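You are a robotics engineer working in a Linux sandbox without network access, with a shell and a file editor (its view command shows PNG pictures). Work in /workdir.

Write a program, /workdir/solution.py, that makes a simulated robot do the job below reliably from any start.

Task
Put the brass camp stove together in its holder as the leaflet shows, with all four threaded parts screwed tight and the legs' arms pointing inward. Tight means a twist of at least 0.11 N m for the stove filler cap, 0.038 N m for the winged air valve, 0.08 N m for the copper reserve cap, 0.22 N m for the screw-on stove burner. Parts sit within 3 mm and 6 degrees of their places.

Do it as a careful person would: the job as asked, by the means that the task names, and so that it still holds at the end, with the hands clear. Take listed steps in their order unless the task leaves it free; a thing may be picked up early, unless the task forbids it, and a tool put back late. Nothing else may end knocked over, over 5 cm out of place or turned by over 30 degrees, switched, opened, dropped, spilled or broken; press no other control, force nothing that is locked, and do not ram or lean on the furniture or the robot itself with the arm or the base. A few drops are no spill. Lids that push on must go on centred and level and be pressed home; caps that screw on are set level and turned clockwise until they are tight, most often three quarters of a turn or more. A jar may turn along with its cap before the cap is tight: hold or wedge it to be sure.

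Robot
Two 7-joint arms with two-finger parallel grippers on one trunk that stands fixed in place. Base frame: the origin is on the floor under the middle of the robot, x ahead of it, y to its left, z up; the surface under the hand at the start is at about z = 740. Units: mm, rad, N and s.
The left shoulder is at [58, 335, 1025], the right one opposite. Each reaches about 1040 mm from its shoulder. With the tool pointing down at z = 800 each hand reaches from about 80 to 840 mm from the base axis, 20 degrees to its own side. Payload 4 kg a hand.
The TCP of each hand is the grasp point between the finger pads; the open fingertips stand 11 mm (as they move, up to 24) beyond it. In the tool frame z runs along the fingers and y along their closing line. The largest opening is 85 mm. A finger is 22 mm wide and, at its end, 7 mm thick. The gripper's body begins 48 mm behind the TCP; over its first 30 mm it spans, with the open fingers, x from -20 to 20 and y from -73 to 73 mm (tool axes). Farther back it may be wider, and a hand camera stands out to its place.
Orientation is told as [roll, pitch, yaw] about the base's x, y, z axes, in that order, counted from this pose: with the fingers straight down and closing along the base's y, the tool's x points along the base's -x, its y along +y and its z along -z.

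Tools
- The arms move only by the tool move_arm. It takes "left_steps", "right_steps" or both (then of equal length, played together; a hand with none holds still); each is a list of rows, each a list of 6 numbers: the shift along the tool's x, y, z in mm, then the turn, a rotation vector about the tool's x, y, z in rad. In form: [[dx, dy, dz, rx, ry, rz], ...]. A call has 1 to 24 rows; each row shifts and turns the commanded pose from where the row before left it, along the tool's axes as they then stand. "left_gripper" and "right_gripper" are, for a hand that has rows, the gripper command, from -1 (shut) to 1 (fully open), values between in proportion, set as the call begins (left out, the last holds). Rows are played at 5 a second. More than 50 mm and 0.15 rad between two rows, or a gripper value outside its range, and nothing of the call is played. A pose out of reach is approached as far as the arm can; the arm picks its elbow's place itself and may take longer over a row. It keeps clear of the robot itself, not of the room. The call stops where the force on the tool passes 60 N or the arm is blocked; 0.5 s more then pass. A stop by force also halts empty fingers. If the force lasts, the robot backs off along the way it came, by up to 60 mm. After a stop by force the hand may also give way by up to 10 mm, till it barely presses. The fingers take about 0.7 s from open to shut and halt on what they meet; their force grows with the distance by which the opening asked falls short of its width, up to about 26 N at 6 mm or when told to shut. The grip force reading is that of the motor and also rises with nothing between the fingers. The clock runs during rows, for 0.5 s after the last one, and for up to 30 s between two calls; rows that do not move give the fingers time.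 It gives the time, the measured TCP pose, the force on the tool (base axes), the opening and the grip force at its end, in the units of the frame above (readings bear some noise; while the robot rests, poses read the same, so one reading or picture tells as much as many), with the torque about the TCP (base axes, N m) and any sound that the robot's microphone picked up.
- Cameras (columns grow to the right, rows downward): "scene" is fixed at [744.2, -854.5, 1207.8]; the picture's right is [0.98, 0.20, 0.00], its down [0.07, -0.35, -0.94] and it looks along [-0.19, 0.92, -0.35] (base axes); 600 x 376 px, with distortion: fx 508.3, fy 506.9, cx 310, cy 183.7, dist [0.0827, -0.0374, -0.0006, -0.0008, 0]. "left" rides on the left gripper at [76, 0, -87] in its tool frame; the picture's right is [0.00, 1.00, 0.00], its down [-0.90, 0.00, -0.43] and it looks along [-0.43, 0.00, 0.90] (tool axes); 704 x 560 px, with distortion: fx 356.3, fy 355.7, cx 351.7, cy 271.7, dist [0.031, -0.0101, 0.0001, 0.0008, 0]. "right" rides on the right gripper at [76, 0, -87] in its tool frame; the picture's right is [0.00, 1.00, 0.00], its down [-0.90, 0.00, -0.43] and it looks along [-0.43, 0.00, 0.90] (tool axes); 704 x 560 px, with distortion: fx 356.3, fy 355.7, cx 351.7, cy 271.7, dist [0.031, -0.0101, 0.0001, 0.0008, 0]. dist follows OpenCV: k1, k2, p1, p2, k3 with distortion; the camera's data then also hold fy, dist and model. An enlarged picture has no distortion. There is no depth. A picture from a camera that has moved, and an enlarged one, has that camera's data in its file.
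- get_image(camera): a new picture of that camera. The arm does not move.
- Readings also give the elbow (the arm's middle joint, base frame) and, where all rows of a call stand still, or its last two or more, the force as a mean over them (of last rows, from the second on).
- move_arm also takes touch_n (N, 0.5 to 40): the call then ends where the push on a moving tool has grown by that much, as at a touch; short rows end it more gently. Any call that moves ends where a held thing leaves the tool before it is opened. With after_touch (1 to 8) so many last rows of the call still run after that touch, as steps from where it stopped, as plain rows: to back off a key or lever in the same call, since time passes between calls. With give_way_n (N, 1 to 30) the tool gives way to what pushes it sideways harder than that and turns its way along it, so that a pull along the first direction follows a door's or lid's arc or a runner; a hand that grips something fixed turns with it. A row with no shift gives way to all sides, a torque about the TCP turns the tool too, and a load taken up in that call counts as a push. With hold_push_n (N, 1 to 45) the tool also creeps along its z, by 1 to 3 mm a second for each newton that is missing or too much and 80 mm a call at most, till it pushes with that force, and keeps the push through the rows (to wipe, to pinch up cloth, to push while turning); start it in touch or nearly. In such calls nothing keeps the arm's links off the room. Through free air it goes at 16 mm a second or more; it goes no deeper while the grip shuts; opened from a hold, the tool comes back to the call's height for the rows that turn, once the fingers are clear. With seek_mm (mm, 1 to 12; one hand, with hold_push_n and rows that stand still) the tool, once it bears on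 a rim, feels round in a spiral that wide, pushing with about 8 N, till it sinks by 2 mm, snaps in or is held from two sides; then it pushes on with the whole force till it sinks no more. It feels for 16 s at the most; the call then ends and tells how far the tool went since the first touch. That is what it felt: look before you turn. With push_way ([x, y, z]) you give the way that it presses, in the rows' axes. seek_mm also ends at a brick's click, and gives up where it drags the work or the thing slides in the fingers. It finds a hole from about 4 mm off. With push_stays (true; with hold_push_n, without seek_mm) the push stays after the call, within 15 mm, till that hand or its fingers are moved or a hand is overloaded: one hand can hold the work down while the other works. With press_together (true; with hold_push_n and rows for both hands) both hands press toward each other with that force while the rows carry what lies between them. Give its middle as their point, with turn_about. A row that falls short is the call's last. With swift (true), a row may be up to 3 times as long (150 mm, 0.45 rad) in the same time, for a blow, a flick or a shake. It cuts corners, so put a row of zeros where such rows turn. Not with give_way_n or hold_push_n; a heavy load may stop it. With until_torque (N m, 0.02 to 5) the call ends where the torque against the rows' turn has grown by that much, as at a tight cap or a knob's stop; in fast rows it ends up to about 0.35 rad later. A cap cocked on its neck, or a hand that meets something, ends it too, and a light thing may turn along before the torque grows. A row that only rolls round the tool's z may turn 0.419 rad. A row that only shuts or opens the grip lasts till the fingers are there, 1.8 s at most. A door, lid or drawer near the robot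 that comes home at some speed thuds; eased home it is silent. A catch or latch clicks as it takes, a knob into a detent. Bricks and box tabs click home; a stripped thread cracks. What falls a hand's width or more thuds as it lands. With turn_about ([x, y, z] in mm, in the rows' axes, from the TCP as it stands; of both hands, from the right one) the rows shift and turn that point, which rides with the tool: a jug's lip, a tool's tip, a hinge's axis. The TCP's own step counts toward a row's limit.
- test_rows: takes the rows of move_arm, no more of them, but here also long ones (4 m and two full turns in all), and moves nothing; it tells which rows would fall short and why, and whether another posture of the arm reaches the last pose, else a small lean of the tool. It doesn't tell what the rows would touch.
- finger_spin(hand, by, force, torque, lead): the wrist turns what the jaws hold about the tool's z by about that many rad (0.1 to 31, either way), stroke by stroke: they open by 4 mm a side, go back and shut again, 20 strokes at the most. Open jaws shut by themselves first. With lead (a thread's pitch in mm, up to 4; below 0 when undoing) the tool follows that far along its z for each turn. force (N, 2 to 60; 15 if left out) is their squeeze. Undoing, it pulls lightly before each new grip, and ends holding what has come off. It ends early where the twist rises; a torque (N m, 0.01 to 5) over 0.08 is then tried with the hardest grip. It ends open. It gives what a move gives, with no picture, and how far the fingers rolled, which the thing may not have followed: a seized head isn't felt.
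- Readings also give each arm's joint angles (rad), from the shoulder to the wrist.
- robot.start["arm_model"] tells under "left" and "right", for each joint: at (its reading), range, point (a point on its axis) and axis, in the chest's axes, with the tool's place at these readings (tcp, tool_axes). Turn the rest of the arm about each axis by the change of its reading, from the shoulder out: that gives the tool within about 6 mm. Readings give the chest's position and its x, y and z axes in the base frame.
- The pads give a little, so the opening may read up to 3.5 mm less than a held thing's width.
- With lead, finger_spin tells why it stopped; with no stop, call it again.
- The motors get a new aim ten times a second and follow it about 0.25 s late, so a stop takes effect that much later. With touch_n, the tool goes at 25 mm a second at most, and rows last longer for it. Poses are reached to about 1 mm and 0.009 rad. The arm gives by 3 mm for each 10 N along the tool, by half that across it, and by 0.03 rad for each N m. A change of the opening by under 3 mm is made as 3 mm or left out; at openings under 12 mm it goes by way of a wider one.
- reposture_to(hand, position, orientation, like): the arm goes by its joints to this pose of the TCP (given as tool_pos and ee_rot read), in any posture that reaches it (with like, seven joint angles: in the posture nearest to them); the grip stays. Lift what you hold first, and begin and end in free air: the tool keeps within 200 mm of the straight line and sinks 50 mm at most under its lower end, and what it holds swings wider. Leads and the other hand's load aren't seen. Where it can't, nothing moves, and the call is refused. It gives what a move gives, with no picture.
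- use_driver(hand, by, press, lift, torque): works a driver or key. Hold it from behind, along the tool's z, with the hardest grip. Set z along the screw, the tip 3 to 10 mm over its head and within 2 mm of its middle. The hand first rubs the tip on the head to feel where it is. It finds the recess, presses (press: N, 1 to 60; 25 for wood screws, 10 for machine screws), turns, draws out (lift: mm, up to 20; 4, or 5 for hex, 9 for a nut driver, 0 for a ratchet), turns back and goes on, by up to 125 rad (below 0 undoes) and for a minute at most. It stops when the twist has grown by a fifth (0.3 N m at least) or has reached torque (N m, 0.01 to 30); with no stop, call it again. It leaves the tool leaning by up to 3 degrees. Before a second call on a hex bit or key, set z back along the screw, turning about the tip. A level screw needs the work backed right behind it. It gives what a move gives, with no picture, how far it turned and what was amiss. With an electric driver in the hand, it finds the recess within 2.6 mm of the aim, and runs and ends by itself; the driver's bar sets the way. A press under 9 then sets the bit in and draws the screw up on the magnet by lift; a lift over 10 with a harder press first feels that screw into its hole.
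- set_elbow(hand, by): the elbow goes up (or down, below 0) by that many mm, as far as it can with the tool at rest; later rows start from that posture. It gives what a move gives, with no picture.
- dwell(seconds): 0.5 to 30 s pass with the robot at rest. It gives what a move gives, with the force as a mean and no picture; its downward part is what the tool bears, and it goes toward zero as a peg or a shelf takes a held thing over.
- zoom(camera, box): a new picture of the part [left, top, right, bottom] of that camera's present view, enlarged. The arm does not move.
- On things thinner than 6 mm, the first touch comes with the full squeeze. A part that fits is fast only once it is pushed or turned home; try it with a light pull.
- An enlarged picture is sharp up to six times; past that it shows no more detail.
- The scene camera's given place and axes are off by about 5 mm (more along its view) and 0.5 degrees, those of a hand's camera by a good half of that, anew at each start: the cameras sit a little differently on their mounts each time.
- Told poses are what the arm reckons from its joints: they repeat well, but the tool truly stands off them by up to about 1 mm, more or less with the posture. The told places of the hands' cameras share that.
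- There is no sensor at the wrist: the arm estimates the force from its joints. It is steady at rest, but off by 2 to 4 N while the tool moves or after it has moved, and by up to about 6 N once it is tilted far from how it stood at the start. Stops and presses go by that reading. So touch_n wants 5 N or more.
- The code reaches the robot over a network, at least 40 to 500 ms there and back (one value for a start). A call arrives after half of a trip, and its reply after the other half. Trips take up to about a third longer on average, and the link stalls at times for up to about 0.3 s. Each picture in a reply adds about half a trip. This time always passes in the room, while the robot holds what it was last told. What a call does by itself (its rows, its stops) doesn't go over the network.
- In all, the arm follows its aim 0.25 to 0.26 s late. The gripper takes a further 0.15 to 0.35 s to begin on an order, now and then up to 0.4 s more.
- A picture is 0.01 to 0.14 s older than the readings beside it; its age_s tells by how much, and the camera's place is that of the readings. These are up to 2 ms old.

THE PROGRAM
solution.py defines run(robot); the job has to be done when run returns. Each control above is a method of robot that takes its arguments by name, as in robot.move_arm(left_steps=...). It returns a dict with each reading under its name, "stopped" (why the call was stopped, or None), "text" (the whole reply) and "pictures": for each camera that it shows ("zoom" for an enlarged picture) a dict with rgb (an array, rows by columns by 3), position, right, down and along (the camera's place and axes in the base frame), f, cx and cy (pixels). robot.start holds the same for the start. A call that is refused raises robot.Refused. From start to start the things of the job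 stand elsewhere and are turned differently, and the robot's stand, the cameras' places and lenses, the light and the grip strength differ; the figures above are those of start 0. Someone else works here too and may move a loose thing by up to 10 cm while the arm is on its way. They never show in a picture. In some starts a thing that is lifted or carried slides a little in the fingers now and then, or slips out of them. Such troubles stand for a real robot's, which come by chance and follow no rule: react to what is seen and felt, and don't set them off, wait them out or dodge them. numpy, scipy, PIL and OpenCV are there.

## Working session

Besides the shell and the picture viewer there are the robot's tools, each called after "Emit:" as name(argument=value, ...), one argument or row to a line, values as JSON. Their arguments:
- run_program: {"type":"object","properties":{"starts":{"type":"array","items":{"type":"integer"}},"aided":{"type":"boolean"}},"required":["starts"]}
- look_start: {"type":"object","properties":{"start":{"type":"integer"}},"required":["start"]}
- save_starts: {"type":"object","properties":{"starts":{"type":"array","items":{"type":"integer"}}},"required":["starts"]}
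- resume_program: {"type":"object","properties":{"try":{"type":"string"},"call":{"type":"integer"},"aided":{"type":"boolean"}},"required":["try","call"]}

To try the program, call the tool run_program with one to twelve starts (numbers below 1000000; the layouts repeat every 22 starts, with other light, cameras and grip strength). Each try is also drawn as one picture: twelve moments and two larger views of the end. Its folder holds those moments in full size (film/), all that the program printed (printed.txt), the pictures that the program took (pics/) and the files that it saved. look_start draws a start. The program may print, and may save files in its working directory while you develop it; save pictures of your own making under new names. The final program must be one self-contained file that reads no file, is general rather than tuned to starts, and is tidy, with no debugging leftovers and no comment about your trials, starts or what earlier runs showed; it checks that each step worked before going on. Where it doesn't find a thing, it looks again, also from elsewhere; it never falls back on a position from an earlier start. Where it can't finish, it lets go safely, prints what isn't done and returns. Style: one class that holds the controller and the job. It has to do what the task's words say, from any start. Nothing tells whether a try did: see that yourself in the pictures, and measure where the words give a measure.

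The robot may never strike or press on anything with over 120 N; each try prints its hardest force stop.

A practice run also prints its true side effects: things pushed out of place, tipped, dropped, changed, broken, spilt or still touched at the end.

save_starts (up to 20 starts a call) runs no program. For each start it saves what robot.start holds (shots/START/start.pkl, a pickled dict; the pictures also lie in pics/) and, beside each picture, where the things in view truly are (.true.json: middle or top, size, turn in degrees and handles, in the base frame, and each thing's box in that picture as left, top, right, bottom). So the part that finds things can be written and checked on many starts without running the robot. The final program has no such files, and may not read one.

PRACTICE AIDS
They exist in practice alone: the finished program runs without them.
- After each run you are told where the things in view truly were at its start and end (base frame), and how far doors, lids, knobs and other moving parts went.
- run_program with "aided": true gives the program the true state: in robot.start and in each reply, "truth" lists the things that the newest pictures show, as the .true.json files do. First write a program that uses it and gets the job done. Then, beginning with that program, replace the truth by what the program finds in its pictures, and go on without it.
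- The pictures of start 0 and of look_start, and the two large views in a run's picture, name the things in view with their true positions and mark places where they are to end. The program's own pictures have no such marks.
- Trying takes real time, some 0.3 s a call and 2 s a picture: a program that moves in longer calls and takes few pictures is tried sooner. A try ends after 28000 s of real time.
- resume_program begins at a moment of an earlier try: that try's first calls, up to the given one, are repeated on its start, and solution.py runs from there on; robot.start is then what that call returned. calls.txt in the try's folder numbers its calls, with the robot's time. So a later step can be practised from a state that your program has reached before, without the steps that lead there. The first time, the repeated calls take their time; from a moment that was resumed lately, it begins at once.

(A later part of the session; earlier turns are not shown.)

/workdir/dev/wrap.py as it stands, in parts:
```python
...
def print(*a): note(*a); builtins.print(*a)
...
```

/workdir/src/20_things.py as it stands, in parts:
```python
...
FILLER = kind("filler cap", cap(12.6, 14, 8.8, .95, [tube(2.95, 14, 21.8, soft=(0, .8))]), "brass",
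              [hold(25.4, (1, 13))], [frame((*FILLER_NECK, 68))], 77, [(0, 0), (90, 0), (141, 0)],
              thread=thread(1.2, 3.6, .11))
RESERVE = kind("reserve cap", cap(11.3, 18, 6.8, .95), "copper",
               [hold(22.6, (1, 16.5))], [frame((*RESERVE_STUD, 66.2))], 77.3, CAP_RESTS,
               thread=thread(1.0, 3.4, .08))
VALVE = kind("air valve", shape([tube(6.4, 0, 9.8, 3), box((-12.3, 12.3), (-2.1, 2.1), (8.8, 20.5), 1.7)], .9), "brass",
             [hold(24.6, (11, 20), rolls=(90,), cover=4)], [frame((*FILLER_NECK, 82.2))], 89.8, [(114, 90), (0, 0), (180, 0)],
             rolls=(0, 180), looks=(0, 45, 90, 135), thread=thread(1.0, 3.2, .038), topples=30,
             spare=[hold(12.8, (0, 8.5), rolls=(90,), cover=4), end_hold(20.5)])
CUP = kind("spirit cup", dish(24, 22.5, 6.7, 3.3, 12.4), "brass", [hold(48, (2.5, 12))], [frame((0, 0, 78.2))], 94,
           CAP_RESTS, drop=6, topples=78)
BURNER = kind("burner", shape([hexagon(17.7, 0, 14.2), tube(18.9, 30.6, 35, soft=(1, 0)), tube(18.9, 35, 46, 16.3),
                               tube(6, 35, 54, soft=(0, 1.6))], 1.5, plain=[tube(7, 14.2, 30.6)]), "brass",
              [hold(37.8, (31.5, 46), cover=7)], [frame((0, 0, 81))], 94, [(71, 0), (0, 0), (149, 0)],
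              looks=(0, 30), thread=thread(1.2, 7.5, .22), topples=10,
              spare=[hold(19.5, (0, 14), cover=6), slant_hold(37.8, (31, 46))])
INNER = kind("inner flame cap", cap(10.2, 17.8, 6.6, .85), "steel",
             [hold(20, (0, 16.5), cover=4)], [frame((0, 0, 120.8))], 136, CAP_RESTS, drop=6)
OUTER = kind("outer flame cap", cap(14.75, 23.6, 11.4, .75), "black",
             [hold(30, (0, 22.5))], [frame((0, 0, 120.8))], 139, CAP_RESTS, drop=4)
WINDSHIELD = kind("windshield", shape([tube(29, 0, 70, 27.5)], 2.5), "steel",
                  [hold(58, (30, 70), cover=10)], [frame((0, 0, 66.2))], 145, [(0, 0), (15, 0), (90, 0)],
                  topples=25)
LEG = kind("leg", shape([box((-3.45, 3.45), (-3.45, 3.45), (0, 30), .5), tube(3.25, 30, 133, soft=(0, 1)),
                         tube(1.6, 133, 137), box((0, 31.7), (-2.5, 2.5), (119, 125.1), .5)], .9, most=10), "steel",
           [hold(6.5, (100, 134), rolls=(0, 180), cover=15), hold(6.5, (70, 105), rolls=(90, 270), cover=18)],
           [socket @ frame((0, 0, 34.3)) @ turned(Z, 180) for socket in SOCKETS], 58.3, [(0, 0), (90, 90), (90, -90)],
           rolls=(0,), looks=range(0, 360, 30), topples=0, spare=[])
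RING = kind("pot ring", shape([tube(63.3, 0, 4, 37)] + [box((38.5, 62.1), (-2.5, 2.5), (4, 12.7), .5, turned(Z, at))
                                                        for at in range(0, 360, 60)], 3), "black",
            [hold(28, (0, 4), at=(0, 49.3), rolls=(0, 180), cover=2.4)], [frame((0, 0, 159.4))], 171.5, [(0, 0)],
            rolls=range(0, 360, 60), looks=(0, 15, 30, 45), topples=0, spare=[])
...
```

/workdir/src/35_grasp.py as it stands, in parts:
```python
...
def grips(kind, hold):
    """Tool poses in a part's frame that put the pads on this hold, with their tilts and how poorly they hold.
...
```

```bash
cd /workdir; cat src/35_grasp.py; cat dev/wrap.py; cat dev/lg; cat /tmp/s1 | head -80
```

```text
# ---------------------------------------------------------------- choosing grasps

BACK = frame((0, 0, -45))


def grips(kind, hold):
    """Tool poses in a part's frame that put the pads on this hold, with their tilts and how poorly they hold.

    Those that point the same way form a family, for which the best of them stands as leader.
    """
    tip, tools, rows, leaders = fingertip(hold.width), [], [], []
    offsets = lattice(spread(12, 1.5 if hold.cover < 5 else 3), [0], np.arange(-8.0, 32) - tip)
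    line = np.outer(np.arange(*hold.band, .5) + .25 - np.mean(hold.band), Z)
    fingers = lattice(spread(11, 2.2), np.array([-1, 1]) * (hold.width / 2 + 1.5), np.arange(tip, -44, -2.5))
    room = np.vstack([fingers, lattice(spread(18, 3), spread(30, 5), [-44])])
    for tilt in hold.tilts:
        lean = turned(Y, tilt) @ POINTING_DOWN
        x, _, z = (line @ lean[:3, :3] - offsets[:, None]).T
        inside = np.min([11 - abs(x), tip - z, z - tip + PAD_LENGTH], axis=0)
        cover, firm = (np.clip(inside / margin, 0, 1).sum(0) / 2 for margin in (1.5, 4))
        good = np.flatnonzero(cover >= hold.cover)
        good = good[distance(kind.shape.solids, apply(hold.frames[0] @ lean, room + offsets[good, None])).min(1) > .9]
        poor = 6 * hold.cover / firm[good] + abs(offsets[good, 0]) / 5 + (offsets[good, 2] + tip + 8) / 12
        for at in hold.frames if len(good) else []:
            tools += [at @ lean @ frame(offset) for offset in offsets[good]]
            rows += [(abs(tilt), hold.cost + cost, len(leaders)) for cost in poor]
            leaders.append(tools[poor.argmin() - len(good)])
    tilts, costs, family = np.transpose(rows)
    return Record(tools=np.array(tools), tilts=tilts, costs=costs, family=family.astype(int), leaders=np.array(leaders))


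def open_balls(width, gap):
    """The room that the fingers need to close on this width, from a gap at each side."""
    balls = hand_balls(width + 2 * gap)
    balls[:, 2] += fingertip(width) - fingertip(width + 2 * gap)
    balls[balls[:, 3] >= 10, 3] += 3
    return balls


def approach_slack(hand, tools, rise):
    """How well the arm reaches each tool pose, from behind and from above."""
    return np.min([posture(hand, poses).slack for poses in (tools, tools @ BACK, shifted(tools, Z * rise))], axis=0)


def arm_costs(arm, site, tools, solids):
    """For each grip on each pose of a site: the cost of the hand's lean and of the arm's reach and room."""
    up = site.poses[:, 2] @ tools
    lean = np.degrees(np.arccos(np.clip(-up[..., 2], -1, 1)))
    table = np.where((lean < site.lean) & (abs(up[..., 1]) < .6), (lean / 28) ** 3 + 30 * abs(up[..., 1]), np.inf)
    row, column = np.nonzero(np.isfinite(table))
    poses, balls = site.poses[column] @ tools[row], hand_balls(30)
    slack = approach_slack(arm.hand, poses, site.rise)
    room = clearance(arm.hand, poses, balls[balls[:, 3] > 20], solids, 20)
    costs = .4 / (np.maximum(slack, 0) + .05) + (20 - room) / 4 + effort(arm.hand, poses, arm.start) / 3
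    for failed in arm.failures:
        costs += 30 * np.exp(-(stride(poses, failed) / 60) ** 2)
    table[row, column] += np.where((slack > -.08) & (room > -8), costs, np.inf)
    return table + site.costs


def best_poses(hand, site, tools, table, budget, width, gap, solids):
    """For each grip: the cost and index of the site's best pose within the budget at which the fingers have room."""
    up = site.poses[:, 2] @ tools
    lowest = up[..., 3] + up[..., 2] * fingertip(width) - 11 * abs(up[..., 0]) - width / 2 * abs(up[..., 1])
    table = np.where(lowest > ground(solids, site.poses[:, :3, 3])[:, 2] + .7, table, np.inf)
    row, column = np.nonzero(table < np.minimum(budget - 2.8, np.sort(table)[:, :96][:, -1] + .01)[:, None])
    poses = site.poses[column] @ tools[row]
    index, balls = np.flatnonzero(approach_slack(hand, poses, site.rise) > .02), open_balls(width, gap)
    for moved, least in ((poses, .7), (poses @ BACK, 5), (shifted(poses, Z * site.rise), 2), (shifted(poses, Z * 4), 1.2)):
        room = clearance(hand, moved[index], balls, solids, 5)
        index, room = index[room >= least], room[room >= least]
    exact = np.full(table.shape, np.inf)
    exact[row[index], column[index]] = table[row[index], column[index]] + 14 / room
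    return exact.min(1), exact.argmin(1)


def choose_grasp(arm, kind, pose, goal, solids, limit):
    """The best way for an arm to take a part to one of the goal's poses, if one costs less than the limit."""
    best = None
    if len(kind.rolls) > 6:
        pose = pose @ turned(Z, heading(-pose[2]))
    pick = Record(poses=np.array([pose @ turned(Z, roll) for roll in kind.rolls]), costs=arm.extra, rise=30, lean=65)
    for hold in goal.holds:
        each = hold.grips = hold.grips or grips(kind, hold)
        take, leave = (arm_costs(arm, site, each.leaders, solids) for site in (pick, goal))
        for gap, penalty in ((6, 0), (3, 4)):
            costs = each.costs + penalty + goal.per_tilt * each.tilts
            least = leave.min(1)[each.family] + 2.8
            bound = costs + take.min(1)[each.family] + 2.8 + least
            order = np.argsort(bound)
            for rows in np.split(order, np.cumsum(np.minimum(2 * np.arange(1, len(order)), 64))):
                if not len(rows) or bound[rows[0]] >= limit:
                    break
                tools, family = each.tools[rows], each.family[rows]
                first, picks = best_poses(arm.hand, pick, tools, take[family], limit - costs[rows] - least[rows],
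                                          hold.width, gap, solids)
                if first.min() == np.inf:
                    continue
                second, places = best_poses(arm.hand, goal, tools, leave[family], limit - costs[rows] - first,
                                            hold.width, gap, solids)
                total = costs[rows] + first + second
                if total.min() < limit:
                    limit, at = total.min(), total.argmin()
                    best = Record(cost=limit, hand=arm.hand, width=hold.width, gap=gap, goal=goal,
                                  tool=pick.poses[picks[at]] @ tools[at], place=goal.poses[places[at]],
                                  end=goal.poses[places[at]] @ tools[at])
    return best


def plan_move(arms, kind, pose, goals, solids):
    """The best move of a part to one of the goals, each of which is listed with the most that it may cost."""
    best = None
    for (goal, most), arm in itertools.product(goals, arms):
        best = choose_grasp(arm, kind, pose, goal, solids, min(most, best.cost) if best else most) or best
    return best


def seat_goal(kind, seat):
    """The poses in which a part may be let go on its seat."""
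    lifts = [kind.thread.run] if kind.thread else np.unique(np.linspace(0, kind.drop, 4))
    rolls = ANY_ROLL if kind.thread else kind.rolls
    return Record(poses=np.array([seat @ frame((0, 0, lift)) @ turned(Z, roll) for lift in lifts for roll in rolls]),
                  costs=np.repeat(lifts, len(rolls)) / 2, rise=kind.mouth - kind.seats[0][2, 3] + 10 - lifts[0],
                  holds=kind.holds, lean=35 if kind.topples else 95, per_tilt=1.5, final=True)


def resting(kind, tilt, roll):
    """The pose of a part that is so tilted toward x and rolled, with its lowest point on the plane z = 0."""
    turn = turned(Y, tilt) @ turned(Z, roll) @ frame(-kind.shape.middle)
    return shifted(turn, -Z * apply(turn, kind.shape.points)[:, 2].min())


def aside_goal(arms, kind, spots, solids, detour):
    """The poses in which a part may be let go on the way; each costs what is then left to do.

    That is upright, or so little tilted and lifted that it still ends upright, or else as it can lie.
    """
    ways = [(kind.topples * share, drop, 0, detour * (1 + 2.5 * share ** 2 + drop / 12))
            for share in (0, .25, .5, .75) for drop in (0, 4) if kind.topples]
    ways += [(tilt, 0, min(tilt, 180 - tilt / 2) / 2, detour + (70 if tilt < 120 else 130))
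             for tilt, _ in kind.rests if tilt > 45 or not kind.topples]
    bases = np.array([frame(spot) @ turned(Z, way) for spot in spots for way in range(0, 360, 20)])
    roll, poses, costs = max(roll for _, roll in kind.rests), [], []
    for tilt, drop, next_lean, cost in ways:
        tools = np.array([frame(Z * 20) @ turned(Y, next_lean) @ attitude(yaw) for yaw in (0, 180)])
        site = Record(poses=bases, costs=-(next_lean / 28) ** 3, rise=30, lean=90)
        onward = np.min([arm_costs(arm, site, tools, solids) for arm in arms], axis=(0, 1))
        for side in (roll, roll + 180) if tilt else [roll]:
            poses += list(bases @ frame(Z * drop) @ resting(kind, tilt, side))
            costs += list(cost + np.minimum(onward, 50) + np.arange(len(bases)) // 18 / 2)
    return Record(poses=np.array(poses), costs=np.array(costs), rise=25, holds=kind.holds + kind.spare, lean=75,
                  per_tilt=0.0, final=False)


def free_spots(kind, body, marks, solids, count=6):
    """Flat places among the marks on the table that have room round them and are well in reach."""
    spots = ground(solids, body[:3, 3] + lattice(spread(360, 12), spread(360, 12)))
    spots = spots[(beyond(marks, spots) < -12) & (distance(solids, spots + Z * 10) > 8)]
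    rim = circle(15)
    edge = ground(solids, (spots[:, None] + (kind.size + 3) * rim).reshape(-1, 3))[:, 2].reshape(len(spots), -1)
    spots = spots[(edge == spots[:, 2:]).all(1)]
    room = np.array([(distance(solids, spots[:, None] + (kind.size + out) * rim + Z * (10 + out / 3)) > 7).mean(1)
                     for out in (-kind.size / 2, 4, 16, 30, 50, 80, 120)])
    above = shifted(attitude(0), Z * 70) + np.array([frame(spot) - np.eye(4) for spot in spots]).reshape(-1, 4, 4)
    reach = np.max([np.minimum(posture(hand, above).slack, .6) for hand in SIDES], axis=0)
    scores = 2 * room.sum(0) + 6 * reach - np.linalg.norm(spots - body[:3, 3], axis=1) / 200
    return spots[peaks(scores * (room[:2].min(0) == 1) * (reach > .1), spots, 55, count)]


def twisting_centre(hand, kind, pose, run, solids):
    """The lowest place of the upright tool on a screwed part at which it can turn all round down the run."""
    hold = kind.holds[0]
    for depth in np.arange(hold.band[0], hold.band[1] - hold.cover):
        centre = pose[:3, 3] + Z * (depth + fingertip(hold.width))
        tools = np.array([attitude(yaw, 0, centre - Z * run) for yaw in ANY_ROLL])
        if clearance(hand, tools, open_balls(hold.width, 5), solids).min() > 2:
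            return centre
    raise RuntimeError(f"no room to turn the {kind.name}")


def grounded(kind, pose, solids):
    """The pose of a part, set exactly on the top that it seems to rest on."""
    above = heights(kind, pose, solids)
    above = above[above > -4].min(initial=9)
    return shifted(pose, -Z * above * (abs(above) < 2.5))


# ================= development only
import re, pickle, time, traceback, base64, zlib
np.set_printoptions(precision=1, suppress=True, linewidth=200)
LOG = []; STATES = {}; RESUME = None; VERBOSE = False
NAMES = {'stove filler cap': FILLER, 'copper reserve cap': RESERVE, 'winged air valve': VALVE, 'spirit cup': CUP,
         'screw-on stove burner': BURNER, 'inner flame cap': INNER, 'black outer flame cap': OUTER,
         'stove windshield': WINDSHIELD, 'stove leg': LEG, 'iron pot ring': RING}
CALLS = [0]; TAG = ['']; T0 = time.time()
def wrap(name, before=None, after=None):
    old = getattr(StoveJob, name)
    def new(self, *a, **k):
        s = before(self, *a, **k) if before else None
        out = old(self, *a, **k)
        if after: after(self, out, s, *a, **k)
        return out
    setattr(StoveJob, name, new)
def rv(a, b): return np.degrees(turn_between(a, b))
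import builtins
def note(*a):
    with open('log.txt', 'a') as f: builtins.print(*a, file=f)
def print(*a): note(*a); builtins.print(*a)
def say(self, *a): note(f"{CALLS[0]:4d} {self.reply['t']:5.0f}", *a)
def _count(self, *a, **k): CALLS[0] += 1
def _called(self, out, s, control, **a):
    h = self.hand; opts = {k: v for k, v in a.items() if not k.endswith('steps') and k not in ('box', 'camera', 'push_way')}
    extra = [l for l in self.reply['text'].split('\n') if any(w in l for w in ('sound', 'felt', 'rolled', 'went', 'crack', 'thud', 'heard'))]
    if out or extra or VERBOSE or 'hold_push_n' in a or 'until_torque' in a or a.get('touch_n') == 5:
        say(self, '  ', *[f'{k[:5]}={v}' for k, v in opts.items()], self.tool()[:3, 3], 'F', np.array(self.reply[h + '_wrist_force']), 'Mz', self.reply[h + '_moment'][2], 'gap', self.opening(), re.sub(r'stopped in row (\d+) \(\w+ hand\): (.{0,24}).*', r'r\1 \2', out or ''), *[x[-40:] for x in extra])
wrap('call', _count, _called)
def _snapped(self, v, s, cam, box):
    LOG.append(dict(tag=TAG[0], call=CALLS[0], camera=cam, hand=self.hand, tool=self.tool(), opening=self.opening(), mount=self.mounts[cam], offset=self.offsets[cam], white=self.whites[cam], body=self.body,
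                    held=self.held and (self.held.kind.name, self.held.in_hand), parts=[p.pose for p in self.parts], joints=self.reply[self.hand + '_joint angles']))
wrap('snap', None, _snapped)
def state(self):
    return dict(hand=self.hand, aim=self.aim, mounts=dict(self.mounts), offsets=dict(self.offsets), whites=dict(self.whites), body=self.body, fixtures=[vars(s) for s in self.fixtures], marks=self.marks, taken_at=self.taken_at,
                lenses={h: dict(f=l.f, centre=l.centre, size=l.size) for h, l in self.lenses.items()},
                held=[i for i, p in enumerate(self.parts) if p is self.held], parts=[{k: v for k, v in vars(p).items() if k != 'kind'} for p in self.parts])
def _locate(self, part):
    STATES[CALLS[0]] = state(self); TAG[0] = part.kind.name; flush()
    say(self, '==', part.kind.name, f'real {time.time() - T0:.0f}')
    if self.reply['t'] > TIME_LIMIT: raise LookupError('TIME')
wrap('locate', _locate)
def _inspected(self, f, s, part, pose):
    old = part.pose; part.pose = f.pose; m = np.array(self.misfit(part)); part.pose = old
    say(self, ' found' if f.score > .4 else ' WEAK', self.hand[0], f.pose[:3, 3], f'tilt {angle(f.pose[:3, 2], Z):.1f}', *(['misfit', m] if m[0] < 15 else [f'moved {gap_between(pose, f.pose):.0f}']), LASTFIT)
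wrap('inspect', None, _inspected)
LASTFIT = []
_closest = closest_fit
def closest_fit(kind, pose, views, others):
    f = _closest(kind, pose, views, others); LASTFIT[:] = [len(views), *(round(float(x), 2) for x in (f.score, f.share, f.tint)), *([] if f.sure else ['unsure'])]; return f
_hunt = hunt
def hunt(kind, *a):
    F = _hunt(kind, *a); note('hunt', kind.name, [(apply(f.pose, kind.shape.middle).round().astype(int).tolist(), round(float(f.promise), 2)) for f in F[:2]]); return F
_large = find_large
def find_large(thing, colour, *a):
    F = _large(thing, colour, *a); note('large', colour, F[0].pose[:2, 3], f'{heading(F[0].pose[:3, 0]):.0f} {F[0].score:.2f}'); return F
wrap('calibrate', lambda self, h, e: TAG.__setitem__(0, 'cal'), lambda self, b, s, h, e: say(self, 'cal', h, b[:3, 3], (np.linalg.inv(CAMERA) @ self.mounts[h])[:3, 3], rv(CAMERA, self.mounts[h]), LASTSHARE))
LASTSHARE = []
_cal = calibrate
def calibrate(views, body, m):
    out = _cal(views, body, m); LASTSHARE[:] = [round(fit(BODY, out[0], [v], (.01,) * 6, (.4,)).share, 2) for v in views]; return out
wrap('straighten', lambda self, p: say(self, ' STRAIGHTEN'))
SETBACKS = [0]
def _recovered(self, o, s):
    SETBACKS[0] += 1
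    if SETBACKS[0] == STOP_AT_SETBACK: raise LookupError('SETBACKS')
wrap('recover', lambda self: say(self, ' RECOVER', self.opening(), self.reply[self.hand + '_grasp_force']), _recovered)
wrap('review', lambda self: TAG.__setitem__(0, 'review'), lambda self, o, s: say(self, 'review', [np.array(self.misfit(p)) for p in self.parts[7:]]))
def _planned(self, p, s, *a):
    if p is None: return say(self, ' no plan')
    G = np.linalg.inv(p.place) @ p.end
    say(self, f" plan {p.hand[0]} {'seat' if p.goal.final else p.place[:3, 3]} {angle(p.place[:3, 2], Z):.0f} cost {p.cost:.0f} w {p.width:.0f} gap {p.gap} lean {angle(-p.tool[:3, 2], Z):.0f}/{angle(-p.end[:3, 2], Z):.0f} tip {apply(G, [0, 0, fingertip(p.width)])} {time.time() - s:.0f}s")
wrap('plan', lambda *a: time.time(), _planned)
wrap('reach_for', lambda self, part, *a: part.pose, lambda self, t, s, part, *a: say(self, ' reach: part moved', (part.pose - s)[:3, 3], 'err', (self.tool() - t)[:3, 3]))
wrap('pick', None, lambda self, o, s, part, m: say(self, ' picked', self.opening()))
wrap('refit_held', lambda self, v: self.held.in_hand, lambda self, f, s, v: say(self, ' held', (self.held.in_hand - s)[:3, 3], np.degrees(Rotation.from_matrix(self.held.in_hand[:3, :3] @ s[:3, :3].T).as_rotvec()), f'{f.share:.2f} {f.count}'))
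wrap('refit_body', lambda self, v: self.body, lambda self, f, s, v: say(self, ' body', (self.body - s)[:3, 3], f'{rv(s, self.body)[2]:.1f} {f.share:.2f} {f.count}'))
wrap('let_go', lambda self, o: self.held and say(self, ' let go at', (np.linalg.inv(self.body) @ self.tool() @ self.held.in_hand)[:3, 3]))
MZ = []
wrap('twist', None, lambda self, o, s, *a, **k: MZ.append(self.reply[self.hand + '_moment'][2]))
wrap('feels_tight', lambda *a: MZ.clear(), lambda self, o, s, *a: say(self, ' tight?', o, MZ[-8:], len(MZ), self.opening()))
wrap('unwind', lambda self: say(self, 'UNWIND', self.reply['stopped'], self.reply[self.hand + '_joint angles']))
_route = route
def route(*a):
    w = _route(*a)
    if w is None: note('NO ROUTE', a[0], a[1][:3, 3], a[2][:3, 3], clearance(a[0], np.array(a[1:3]), a[3], a[4]), a[5])
    return w
def flush():
    pickle.dump(LOG, open('log.pkl', 'wb')); pickle.dump(STATES, open('states.pkl', 'wb'))
def restore(robot):
    call, S = pickle.loads(zlib.decompress(base64.b64decode(RESUME))); CALLS[0] = call
    job = StoveJob.__new__(StoveJob); job.robot, job.reply, job.still, job.held = robot, dict(robot.start), False, None
    job.parts = [Record(kind=kind, seat=kind.seats[ORDER[:i].count(kind)]) for i, kind in enumerate(ORDER)]
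    for k, v in S.items():
        if k not in ('parts', 'held', 'fixtures'): setattr(job, k, v)
    job.fixtures = [Record(**s) for s in S['fixtures']]; job.lenses = {h: Record(**l) for h, l in S['lenses'].items()}
    for p, d in zip(job.parts, S['parts']): vars(p).update({k: v for k, v in d.items() if k != 'seat'})
    if 'FIX' in globals(): FIX(job)
    return job
TAG[0] = 'over'; UNTIL = 12; STOP_AT_SETBACK = 8; TIME_LIMIT = 3200
_mount = StoveJob.mount
def mount(self, part):
    if not part.done:
        if [p is part for p in self.parts].index(True) >= UNTIL: raise LookupError('UNTIL')
        _mount(self, part)
StoveJob.mount = mount
def run(robot):
    try:
        if RESUME and robot.start['t'] > 1: job = restore(robot); job.survey = lambda: None
        else: job = StoveJob(robot)
        job.run()
    except Exception:
        print(traceback.format_exc())
    flush(); print('calls', CALLS[0], 'real', round(time.time() - T0), 'sim', job.reply['t'])
#!/bin/sh
# lg RUN FROM TO : log lines between calls
awk -v a=$2 -v b=$3 '{ if ($1 ~ /^[0-9]+$/) c=$1; if (c>=a && c<=b) print }' /workdir/runs/$1/log.txt | grep -v -E '^ *[0-9]+ +[0-9]+  body \[' | cut -c1-170
2:1 filler  t 90 NOGRASP 23s
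2:1 leg     t 90 NOGRASP 17s
2:1 leg     t  0 | r c22 w6 g6 0/0>S 0s FAIL no way loaded | l c37 w6 g6 5/5>S 1s n25 h311 
2:1 pot rin t  0 NOGRASP 45s
2:1 total 443s routes 41s rows 895
Traceback (most recent call last):
  File "/workdir/dev/sim.py", line 70, in <module>
    out,ok=do(job,p)
           ~~^^^^^^^
  File "/workdir/dev/sim.py", line 44, in do
    out+=look(job,p); t=time.time(); q=p; m=job.plan(p,job.obstacles(p),18+6*p.moves)
                                            ~~~~~~~~^^^^^^^^^^^^^^^^^^^^^^^^^^^^^^^^^
  File "/workdir/src/50_job.py", line 342, in plan
    return move or plan_move(arms, kind, pose, [*aside, (seat, 400)], solids)
                   ~~~~~~~~~^^^^^^^^^^^^^^^^^^^^^^^^^^^^^^^^^^^^^^^^^^^^^^^^^
  File "/workdir/src/35_grasp.py", line 116, in plan_move
    best = choose_grasp(arm, kind, pose, goal, solids, min(most, best.cost) if best else most) or best
           ~~~~~~~~~~~~^^^^^^^^^^^^^^^^^^^^^^^^^^^^^^^^^^^^^^^^^^^^^^^^^^^^^^^^^^^^^^^^^^^^^^^
  File "/workdir/src/35_grasp.py", line 86, in choose_grasp
    each = hold.grips = hold.grips or grips(kind, hold)
                                      ~~~~~^^^^^^^^^^^^
  File "/workdir/src/35_grasp.py", line 30, in grips
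    tilts, costs, family = np.transpose(rows)
    ^^^^^^^^^^^^^^^^^^^^
ValueError: not enough values to unpack (expected 3, got 0)
```

```bash
cd /workdir; export OMP_NUM_THREADS=1 OPENBLAS_NUM_THREADS=1; cat > /tmp/g.py <<'E'
exec(open('/workdir/dev/lib.py').read())
import time
for k in [FILLER,RESERVE,VALVE,CUP,BURNER,INNER,OUTER,WINDSHIELD,LEG,RING]:
    for i,h in enumerate(k.holds+k.spare):
        t=time.time()
        try: g=grips(k,h); print(k.name,i,round(h.width,1),len(g.tools),len(g.leaders),round(time.time()-t,1))
        except ValueError: print(k.name,i,h.width,'NONE')
E
python /tmp/g.py; cat dev/lib.py; cat dev/sim.py
```

```text
filler cap 0 25.4 15710 72 1.8
filler cap 1 21.8 780 2 0.1
filler cap 2 27.6 11472 72 0.7
reserve cap 0 22.6 18594 72 1.5
reserve cap 1 18.0 780 2 0.0
reserve cap 2 26.9 3476 72 0.5
air valve 0 24.6 31864 72 3.8
air valve 1 12.8 1549 51 3.2
air valve 2 20.5 780 2 0.0
spirit cup 0 48 15496 72 1.2
spirit cup 1 12.4 780 2 0.0
spirit cup 2 48.4 3636 72 0.4
burner 0 37.8 14940 72 2.8
burner 1 19.5 8565 57 2.8
burner 2 40.2 8636 66 1.0
inner flame cap 0 20 38504 72 3.0
inner flame cap 1 17.8 780 2 0.0
inner flame cap 2 25.4 8860 72 0.4
outer flame cap 0 30 20460 72 1.7
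outer flame cap 1 23.6 780 2 0.0
outer flame cap 2 37.0 11472 72 0.4
windshield 0 58 15013 72 1.1
windshield 1 70.0 754 2 0.0
windshield 2 69.95565981523414 NONE
leg 0 6.5 27930 134 3.3
leg 1 6.5 18992 128 2.8
pot ring 0 28 2732 100 10.9
import glob,pickle,json,sys,time
for _f in sorted(glob.glob('/workdir/src/[0-8]*.py')): exec(compile(open(_f).read(),_f,'exec'))
np.set_printoptions(precision=2,suppress=True,linewidth=170)
def load(f): return pickle.load(open(f,'rb'))
def rgb_of(view): return (255*np.clip((np.exp(view.levels[0])-20)/255,0,1)**.7).astype(np.uint8)
def draw(view,P,col=(0,255,255),im=None):
    if im is None: im=rgb_of(view).copy()
    for u,v in project(view,P):
        if abs(u)<3000 and abs(v)<3000: cv2.circle(im,(int(u*16),int(v*16)),12,col,-1,cv2.LINE_AA,4)
    return im
def save(f,im): cv2.imwrite(f,im[...,::-1])
def tile(ims,cols,w):
    h=int(w*.8); ims=[cv2.resize(i,(w,h),interpolation=cv2.INTER_AREA) for i in ims]; ims+=[0*ims[0]]*(-len(ims)%cols)
    return np.vstack([np.hstack(ims[i:i+cols]) for i in range(0,len(ims),cols)])
def truths(s):
    T=[]
    for c in ['scene','left','right']:
        for t in json.load(open(f'/workdir/shots/{s}/pics/000_{c}.true.json'))['things']:
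            if not any(t['name']==u['name'] and t['centre']==u['centre'] for u in T): T.append(t)
    return T
NAMES = {'stove filler cap': FILLER, 'copper reserve cap': RESERVE, 'winged air valve': VALVE, 'spirit cup': CUP,
         'screw-on stove burner': BURNER, 'inner flame cap': INNER, 'black outer flame cap': OUTER,
         'stove windshield': WINDSHIELD, 'stove leg': LEG, 'iron pot ring': RING}
RUNS={s:f'/workdir/runs/011_start{s}' for s in (1,5,7,11,13,14,15,16)}; RUNS[0]='/workdir/runs/010_start0'
def picture(f):
    j=json.load(open(f[:-4]+'.json')); j={k:(np.array(v) if isinstance(v,list) else v) for k,v in j.items()}
    j['rgb']=cv2.imread(f)[...,::-1].copy(); return j
def run_views(d,keep=lambda l:True,mounted=False):
    L=load(d+'/log.pkl'); F=sorted(glob.glob(d+'/pics/*_zoom.png'),key=lambda f:int(f.split('/')[-1].split('_')[0]))[-len(L):]; out=[]
    for i,(l,f) in enumerate(zip(L,F)):
        l['index']=i
        if keep(l):
            v=make_view(picture(f),placed(hand_solids(l['opening']),l['tool'])); v.camera=v.hand=l.get('camera',l['hand'])
            v.told=v.pose; v.carrier=shifted(l['tool'],-l['offset']) if v.camera!='scene' else np.eye(4)
            if mounted: v.pose=shifted(v.told if abs(l['mount'][:3,3]).max()<60 else v.carrier,l['offset'])@l['mount']; v.white=l['white']
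            v.tag=l['tag']; v.tool=l['tool']; v.log=l; out.append(v)
    return out
def start_views(d):
    return [make_view(picture(f'{d}/pics/000_{c}.png')) for c in ('scene','left','right')]
CAL=load('/workdir/dev/cal.pkl')
def calibrated(s,keep):
    V=run_views(RUNS[s],keep)
    for v in V: v.pose=v.told@CAL[s][1][v.hand]
    return V
def true_fixtures(s):
    out=placed(BODY.solids+HOLDER.solids,CAL[s][0])
    for t in load(RUNS[s]+'/truth.pkl'):
        P=frame((*t['centre'][:2],TABLE))@turned(Z,t['yaw']); k={'stove leaflet':LEAFLET,'stove frame board':RACK,'stove burner board':BOARD}.get(t['name'])
        if k: out+=placed(k.solids+(BOARD_FITTINGS.solids if k is BOARD else RACK_FITTINGS.solids if k is RACK else []),P)
    return out
def whiten(V,body):
    ring=apply(body,[(r*np.cos(a),r*np.sin(a),-9) for r in (130,160,190) for a in np.arange(0,6.28,.1)])
    for h in set(v.hand for v in V):
        W=[v for v in V if v.hand==h]
        for v in W: v.white=np.zeros(3)
        w=greyest(np.vstack([colours(v,ring,2)[shows(v,ring,placed(BODY.solids[:1],body))] for v in W]))
        for v in W: v.white=w
def job_at(run,call=None,tool=None):
    """A job object in the state that a run had at a call."""
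    SS=load(f'/workdir/runs/{run}/states.pkl'); call=max(c for c in SS if call is None or c<=call); S=SS[call]
    job=StoveJob.__new__(StoveJob); job.held=None; job.call_no=call
    job.parts=[Record(kind=kind,seat=kind.seats[ORDER[:i].count(kind)]) for i,kind in enumerate(ORDER)]
    for k,v in S.items():
        if k not in ('parts','held','fixtures'): setattr(job,k,v)
    job.fixtures=[Record(**s) for s in S['fixtures']]
    for p,d in zip(job.parts,S['parts']): vars(p).update({k:v for k,v in d.items() if k!='seat'})
    L=[l for l in load(f'/workdir/runs/{run}/log.pkl') if l['call']<=call and l['hand']==job.hand]
    job._tool=L[-1]['tool']; job._open=L[-1]['opening']; job.tool=lambda:job._tool; job.opening=lambda:job._open
    return job
"""sim.py LAYOUT[:SEED] ... : plans the whole job without a robot"""
exec(open('/workdir/dev/lib.py').read())
np.set_printoptions(precision=0)
RUN={**{s:f'024_start{s}' for s in (2,3,4,5,6,7,8,9,11,12,13,14)},1:'022_start1'}
for d in sorted(glob.glob('/workdir/runs/*/states.pkl')):
    r=d.split('/')[-2]
    if int(r[:3])>24:
        S=load(d); c=[c for c in sorted(S) if all(p['pose'] is not None for p in S[c]['parts'])]
        if c and c[0]<260: RUN[int(r.split('start')[1])%22]=(r,c[0])
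def layout(s):
    if isinstance(RUN[s],tuple): job=job_at(*RUN[s])
    else:
        S=load(f'/workdir/runs/{RUN[s]}/states.pkl'); job=job_at(RUN[s],min(S))
        for t in truths(s):
            k=NAMES.get(t['name'])
            if k and k is not LEG:
                p=job.parts[ORDER.index(k)]; c=np.array(t['centre'])
                if p.pose is None or np.linalg.norm(apply(p.pose,k.shape.middle)-c)>6 or abs(angle(p.pose[:3,2],Z)-t['tilt'])>12:
                    o=job.obstacles(p); C=[frame(c)@turned(Z,w)@turned(Y,t['tilt'])@turned(Z,90*(k is VALVE))@frame(-k.shape.middle) for w in range(0,360,10)]
                    p.pose=max(C,key=lambda P:distance(o,apply(P,k.shape.points[::5])).min())
    for p in job.parts: p.failures=[]; p.moves=0; p.done=False
    job.held=None; job.tools={h:parking(h) for h in SIDES}; job.tool=lambda:job.tools[job.hand]; job.T=0; job.rows_=0
    def travel(goal):
        job.aim=goal; t=time.time(); w=route(job.hand,job.tool(),goal,job.balls(),job.obstacles(),bool(job.held)); job.T+=time.time()-t
        if w is None: pickle.dump((job.hand,job.tool(),goal,job.balls(),[vars(s) for s in job.obstacles()],bool(job.held)),open(f'/tmp/fail{len(glob.glob("/tmp/fail*"))}.pkl','wb'))
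        if w is None: raise RuntimeError('no way'+(' loaded' if job.held else ''))
        job.way=np.array([job.tool(),*w]); job.rows_+=len(w); job.tools[job.hand]=goal
    job.travel=travel; job.look=lambda *a:None; job._open=60
    return job
def scatter(job,p,rng):
    k=p.kind; o=job.obstacles(p)
    while True:
        a=rng.uniform(); at=a*p.pose[:3,3]+(1-a)*job.body[:3,3]+rng.normal(0,55,3); rest=k.rests[rng.integers(len(k.rests))]
        if k is WINDSHIELD and rest[0]==15: continue
        P=frame(ground(o,at[None])[0])@turned(Z,rng.uniform(0,360))@resting(k,*rest); pts=apply(P,k.shape.points)
        if distance(o,pts+Z*.5).min()>0 and np.ptp(ground(o,pts)[:,2])==0 and distance([Record(**{**vars(x),'bore':0}) for x in o],pts+Z).min()>0: p.pose=P; return
def look(job,p):
    k=p.kind; m=apply(p.pose,k.shape.middle); job.use(job.handiest(m))
    n=len(list(job.look_round(m+lattice((-.4,.4),(-.4,.4),[.2])*k.size,k.size+22,k.size+np.array([85,130,175]),2,[p],axis=Z if k is LEG else p.pose[:3,2])))
    return '' if n==2 else f'LOOKS{n} '
def do(job,p):
    k=p.kind; out=f'{k.name[:7]:7s} t{angle(p.pose[:3,2],Z):3.0f} '
    for i in range(7):
        out+=look(job,p); t=time.time(); q=p; m=job.plan(p,job.obstacles(p),18+6*p.moves)
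        if m is None and hasattr(job,'make_room'):
            r=job.make_room(p)
            if r: out+=r; continue
        if m is None: p.pose=job.body@p.seat; return out+f'NOGRASP {time.time()-t:.0f}s',False
        out+=f"| {m.hand[0]} c{m.cost:.0f} w{m.width:.0f} g{m.gap} {angle(-m.tool[:3,2],Z):.0f}/{angle(-m.end[:3,2],Z):.0f}>{'S' if m.goal.final else str(round(angle(m.place[:3,2],Z)))+'^'*int(heights(k,m.place,job.fixtures).min()>2)} {time.time()-t:.0f}s "
        try:
            job.use(m.hand); job._open=m.width+2*m.gap; job.travel(m.tool@BACK); job._open=m.width
            p.in_hand=np.linalg.inv(m.end)@m.place; job.held=p; job.tools[job.hand]=shifted(m.tool,Z*32)
            job.travel(shifted(m.end,Z*(m.goal.rise if m.goal.final else 28))); out+=f'n{len(job.way)} h{job.way[:,2,3].max()-TABLE:.0f} '
            job.held=None; job.tools[job.hand]=m.end@BACK; job._open=m.width+2*m.gap; p.moves+=1
        except RuntimeError as e:
            out+=f'FAIL {e} '; p.failures.append((job.hand,job.aim))
            if job.held: job.held=None; job.tools[job.hand]=m.tool@BACK
            continue
        if m.goal.final:
            p.pose=job.body@p.seat; return out,True
        p.pose=m.place
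        if angle(m.place[:3,2],Z)<=k.topples: p.pose=frame(ground(job.fixtures,m.place[None,:3,3])[0])@turned(Z,heading(m.place[:3,0]))
    p.pose=job.body@p.seat
    return out[:170]+'LOOP',False
if __name__=='__main__':
  for a in sys.argv[1:]:
    s,*seed=map(int,a.split(':')); job=layout(s); t=time.time(); rng=np.random.default_rng([s,*seed])
    for p in job.parts:
        if seed: scatter(job,p,rng)
        out,ok=do(job,p)
        if not ok or 'FAIL' in out or 'LOOKS' in out or (not seed and (out.count('|')>1 or ' g3' in out)): print(a,out,flush=True)
    print(a,f'total {time.time()-t:.0f}s routes {job.T:.0f}s rows {job.rows_}',flush=True)
```

```bash
cd /workdir; grep -n "== leg" runs/025_start19/log.txt | head -20; awk '/== leg/{f=1} f' runs/025_start19/log.txt | cut -c1-190 | head -120
```

```text
206: 805  1543 == leg real 2254
215: 834  1600 == leg real 2309
218: 841  1608 == leg real 2316
242: 897  1731 == leg real 2540
254: 946  1851 == leg real 2688
257: 953  1860 == leg real 2695
 805  1543 == leg real 2254
 811  1553  found r [318.3 137.9 752.6] tilt 2.7 moved 1 [2, 0.65, 0.7, 0.9]
 811  1553  plan l seat 0 cost 23 w 6 gap 6 lean 3/0 tip [  0.   0. 100.] 5s
 821  1577  reach: part moved [ 0.5 -0.  -0.2] err [ 0.  -0.4 -0.9]
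 823  1581  picked 6.4
 828  1589  held [ 0.6  0.1 -0.9] [-0.  -0.1  0.1] 0.70 295
 828  1589  body [ 0.2  0.2 -0.3] 0.1 0.59 599
 832  1598    touch=5 [615.5 105.7 907. ] F [0.4 1.8 0.5] Mz 0.32 gap 6.4 r16 the force on the tool ch
 832  1598  let go at [-0.2 70.9 34.5]
 834  1600 == leg real 2309
 841  1608  body [-0.2  0.4 -0.1] 0.0 0.58 892
 841  1608  found l [615.6 106.4 783. ] tilt 0.4 misfit [ 0.7 -0.2  0.4  0.6] [2, 0.64, 0.69, 0.86]
 841  1608 == leg real 2316
 847  1618  found l [357.3 112.9 753. ] tilt 4.5 moved 9 [2, 0.48, 0.52, 0.82]
 847  1618  plan l seat 0 cost 16 w 6 gap 6 lean 5/0 tip [ -0.  -0. 102.] 0s
 855  1636  reach: part moved [-2.   0.3 -0.1] err [-0.2 -1.  -0.5]
 857  1639  picked 6.4
 861  1643  held [0. 0. 0.] [0. 0. 0.] 0.20 270
 861  1643  body [ 0.4 -0.3  0.1] 0.3 0.69 505
 866  1651    touch=5 [496.9  77.4 930.8] F [-3.   3.2 -2.8] Mz -0.41 gap 7.2 r6 the force on the tool ch
 867  1656    hold_=8 seek_=3 [490.9  75.9 924.3] F [-0.8  0.3 -4.5] Mz -0.34 gap 6.8 r3 it sank and bears again, ince the first touch: [-6.2, -1.3, -6.2]
 869  1659    touch=5 [494.   73.8 924.2] F [-3.3  2.3 -4.2] Mz -0.51 gap 7.2 r4 the force on the tool ch
 874  1664  held [-33.1   0.1  -8.3] [ -0.4 -11.5   0.7] 0.37 227
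 874  1664  body [ 0.4  0.1 -0. ] 0.1 0.71 496
 875  1666    touch=7 [504.4  72.  940.8] F [-2.4  3.5  1.2] Mz 0.16 gap 6.4 r2 the force on the tool ch
 876  1684    hold_=8 seek_=4 [500.1  74.3 939.1] F [-2.2  3.7  2.1] Mz 0.11 gap 6.4  since the first touch: [-4.3, 2.6, -1.7]
 878  1687    touch=5 [504.3  73.8 938.7] F [-2.6  4.2 -0.6] Mz -0.02 gap 6.4 r3 the force on the tool ch
 883  1690  held [1.9 0.9 2.6] [-0.8  1.1  1.5] 0.33 236
 883  1690  body [ 0.   0.1 -0. ] -0.0 0.69 507
 888  1697    touch=5 [505.4  73.1 937.3] F [-1.1  3.5  3.2] Mz -0.04 gap 6.4 r4 the force on the tool ch
 889  1714    hold_=8 seek_=6 [510.5  72.3 938.8] F [-1.2  3.8  2.6] Mz 0.15 gap 6.4   since the first touch: [5.0, -0.8, 1.4]
 891  1717    touch=5 [506.7  71.5 938.8] F [-1.1  3.9  2.8] Mz -0.04 gap 6.4 r5 the force on the tool ch
Setback with the leg: it does not go onto its seat.
 892  1718  RECOVER 6.4 38.6
 895  1728    touch=5 [362.5 103.5 873.8] F [ 0.8  0.1 -1.4] Mz 0.28 gap 6.4 
 895  1728  let go at [-184.9 -140.6    4.3]
 897  1731 == leg real 2540
 906  1747  WEAK l [345.7 137.9 760.9] tilt 41.8 moved 53 [3, 0.18, 0.18, 0.96]
hunt leg [([354, 140, 764], 0.33), ([502, -46, 754], 0.3)]
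 922  1809  found l [291.3 113.9 761.8] tilt 88.6 moved 1 [2, 0.53, 0.58, 0.95]
 922  1809  plan l seat 0 cost 99 w 6 gap 3 lean 54/35 tip [-0.  -0.8 75.9] 1s
 931  1823  reach: part moved [-0.5 -0.1  0.4] err [-0.3  0.   0.4]
 932  1824    touch=5 [377.8 153.  778.4] F [1.1 0.7 2.2] Mz -0.25 gap 12.8 r4 the force on the tool ch
 935  1829  picked 6.4
 940  1839  held [-22.   -0.5  14. ] [  0.2 -15.6   0. ] 0.75 268
 940  1839  body [-0.2 -0.1  0.1] 0.1 0.69 497
 944  1848    touch=5 [501.2  88.9 884.4] F [-1.1  1.6  0.4] Mz 0.27 gap 6.4 r16 the force on the tool ch
 944  1848  let go at [-62.  -35.9  33.9]
 946  1851 == leg real 2688
 953  1860  body [ 0.3  0.  -0. ] -0.1 0.61 1039
 953  1860  found l [497.3  74.4 783.4] tilt 0.4 misfit [0.4 0.  0.4 2.2] [2, 0.64, 0.69, 0.87]
 953  1860 == leg real 2695
 962  1880  WEAK l [450.4  67.4 840. ] tilt 114.1 moved 106 [3, 0.17, 0.18, 0.77]
hunt leg [([214, 132, 745], 0.29), ([264, 16, 743], 0.28)]
 981  1954  WEAK l [173.1  92.4 744.1] tilt 91.2 moved 126 [3, 0.24, 0.25, 0.97]
 990  1978  WEAK l [222.6  55.3 752.5] tilt 90.2 moved 126 [3, 0.28, 0.29, 0.97]
 999  2001  WEAK l [190.3 110.8 739.3] tilt 88.9 moved 3 [3, 0.17, 0.26, 0.94]
1008  2025  WEAK l [355.6 -78.3 739.7] tilt 90.1 moved 6 [3, 0.1, 0.21, 0.89]
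hunt leg [([656, 297, 750], 0.32), ([231, 150, 743], 0.25)]
1055  2144  WEAK l [715.  240.3 749.1] tilt 88.2 moved 13 [3, 0.3, 0.31, 0.97]
1065  2180  WEAK l [283.5 204.1 740.5] tilt 89.8 moved 7 [3, 0.2, 0.25, 0.91]
1074  2202  WEAK l [569.5 322.3 757. ] tilt 87.8 moved 127 [3, 0.28, 0.3, 0.81]
1083  2223  WEAK l [213.8 134.5 739.6] tilt 90.4 moved 4 [3, 0.11, 0.27, 0.94]
Stopped: the leg was not found.
1083  2223  RECOVER 12.8 0.1
Not done: leg, pot ring.
calls 1085 real 3130 sim 2237.4
```

```bash
cd /workdir; export OMP_NUM_THREADS=1 OPENBLAS_NUM_THREADS=1; cat dev/pv.py; python dev/pv.py 025_start19 840 910 4 460; ls runs/025_start19; cat runs/025_start19/printed.txt | tail
```

```text
"""pv.py RUN FROM TO [cols w] : tile pictures between calls, with the believed outline"""
exec(open('/workdir/dev/lib.py').read())
a,b=int(sys.argv[2]),int(sys.argv[3]); cols=int(sys.argv[4]) if len(sys.argv)>4 else 4; w=int(sys.argv[5]) if len(sys.argv)>5 else 400
V=run_views('/workdir/runs/'+sys.argv[1],lambda l:a<=l['call']<=b,True)
ims=[]
for v in V:
    im=rgb_of(v).copy(); cv2.putText(im,f"{v.log['call']} {v.camera}",(8,34),0,1.1,(0,255,255),2); ims.append(im)
save('/tmp/a.png',tile(ims,cols,w)); print(len(ims))
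15
calls.txt
film
film.png
log.pkl
log.txt
pics
printed.txt
solution.py
states.pkl
Setback with the air valve: there is no clear way.
Setback with the leg: it does not go onto its seat.
Stopped: the leg was not found.
Not done: leg, pot ring.
calls 1085 real 3130 sim 2237.4
```

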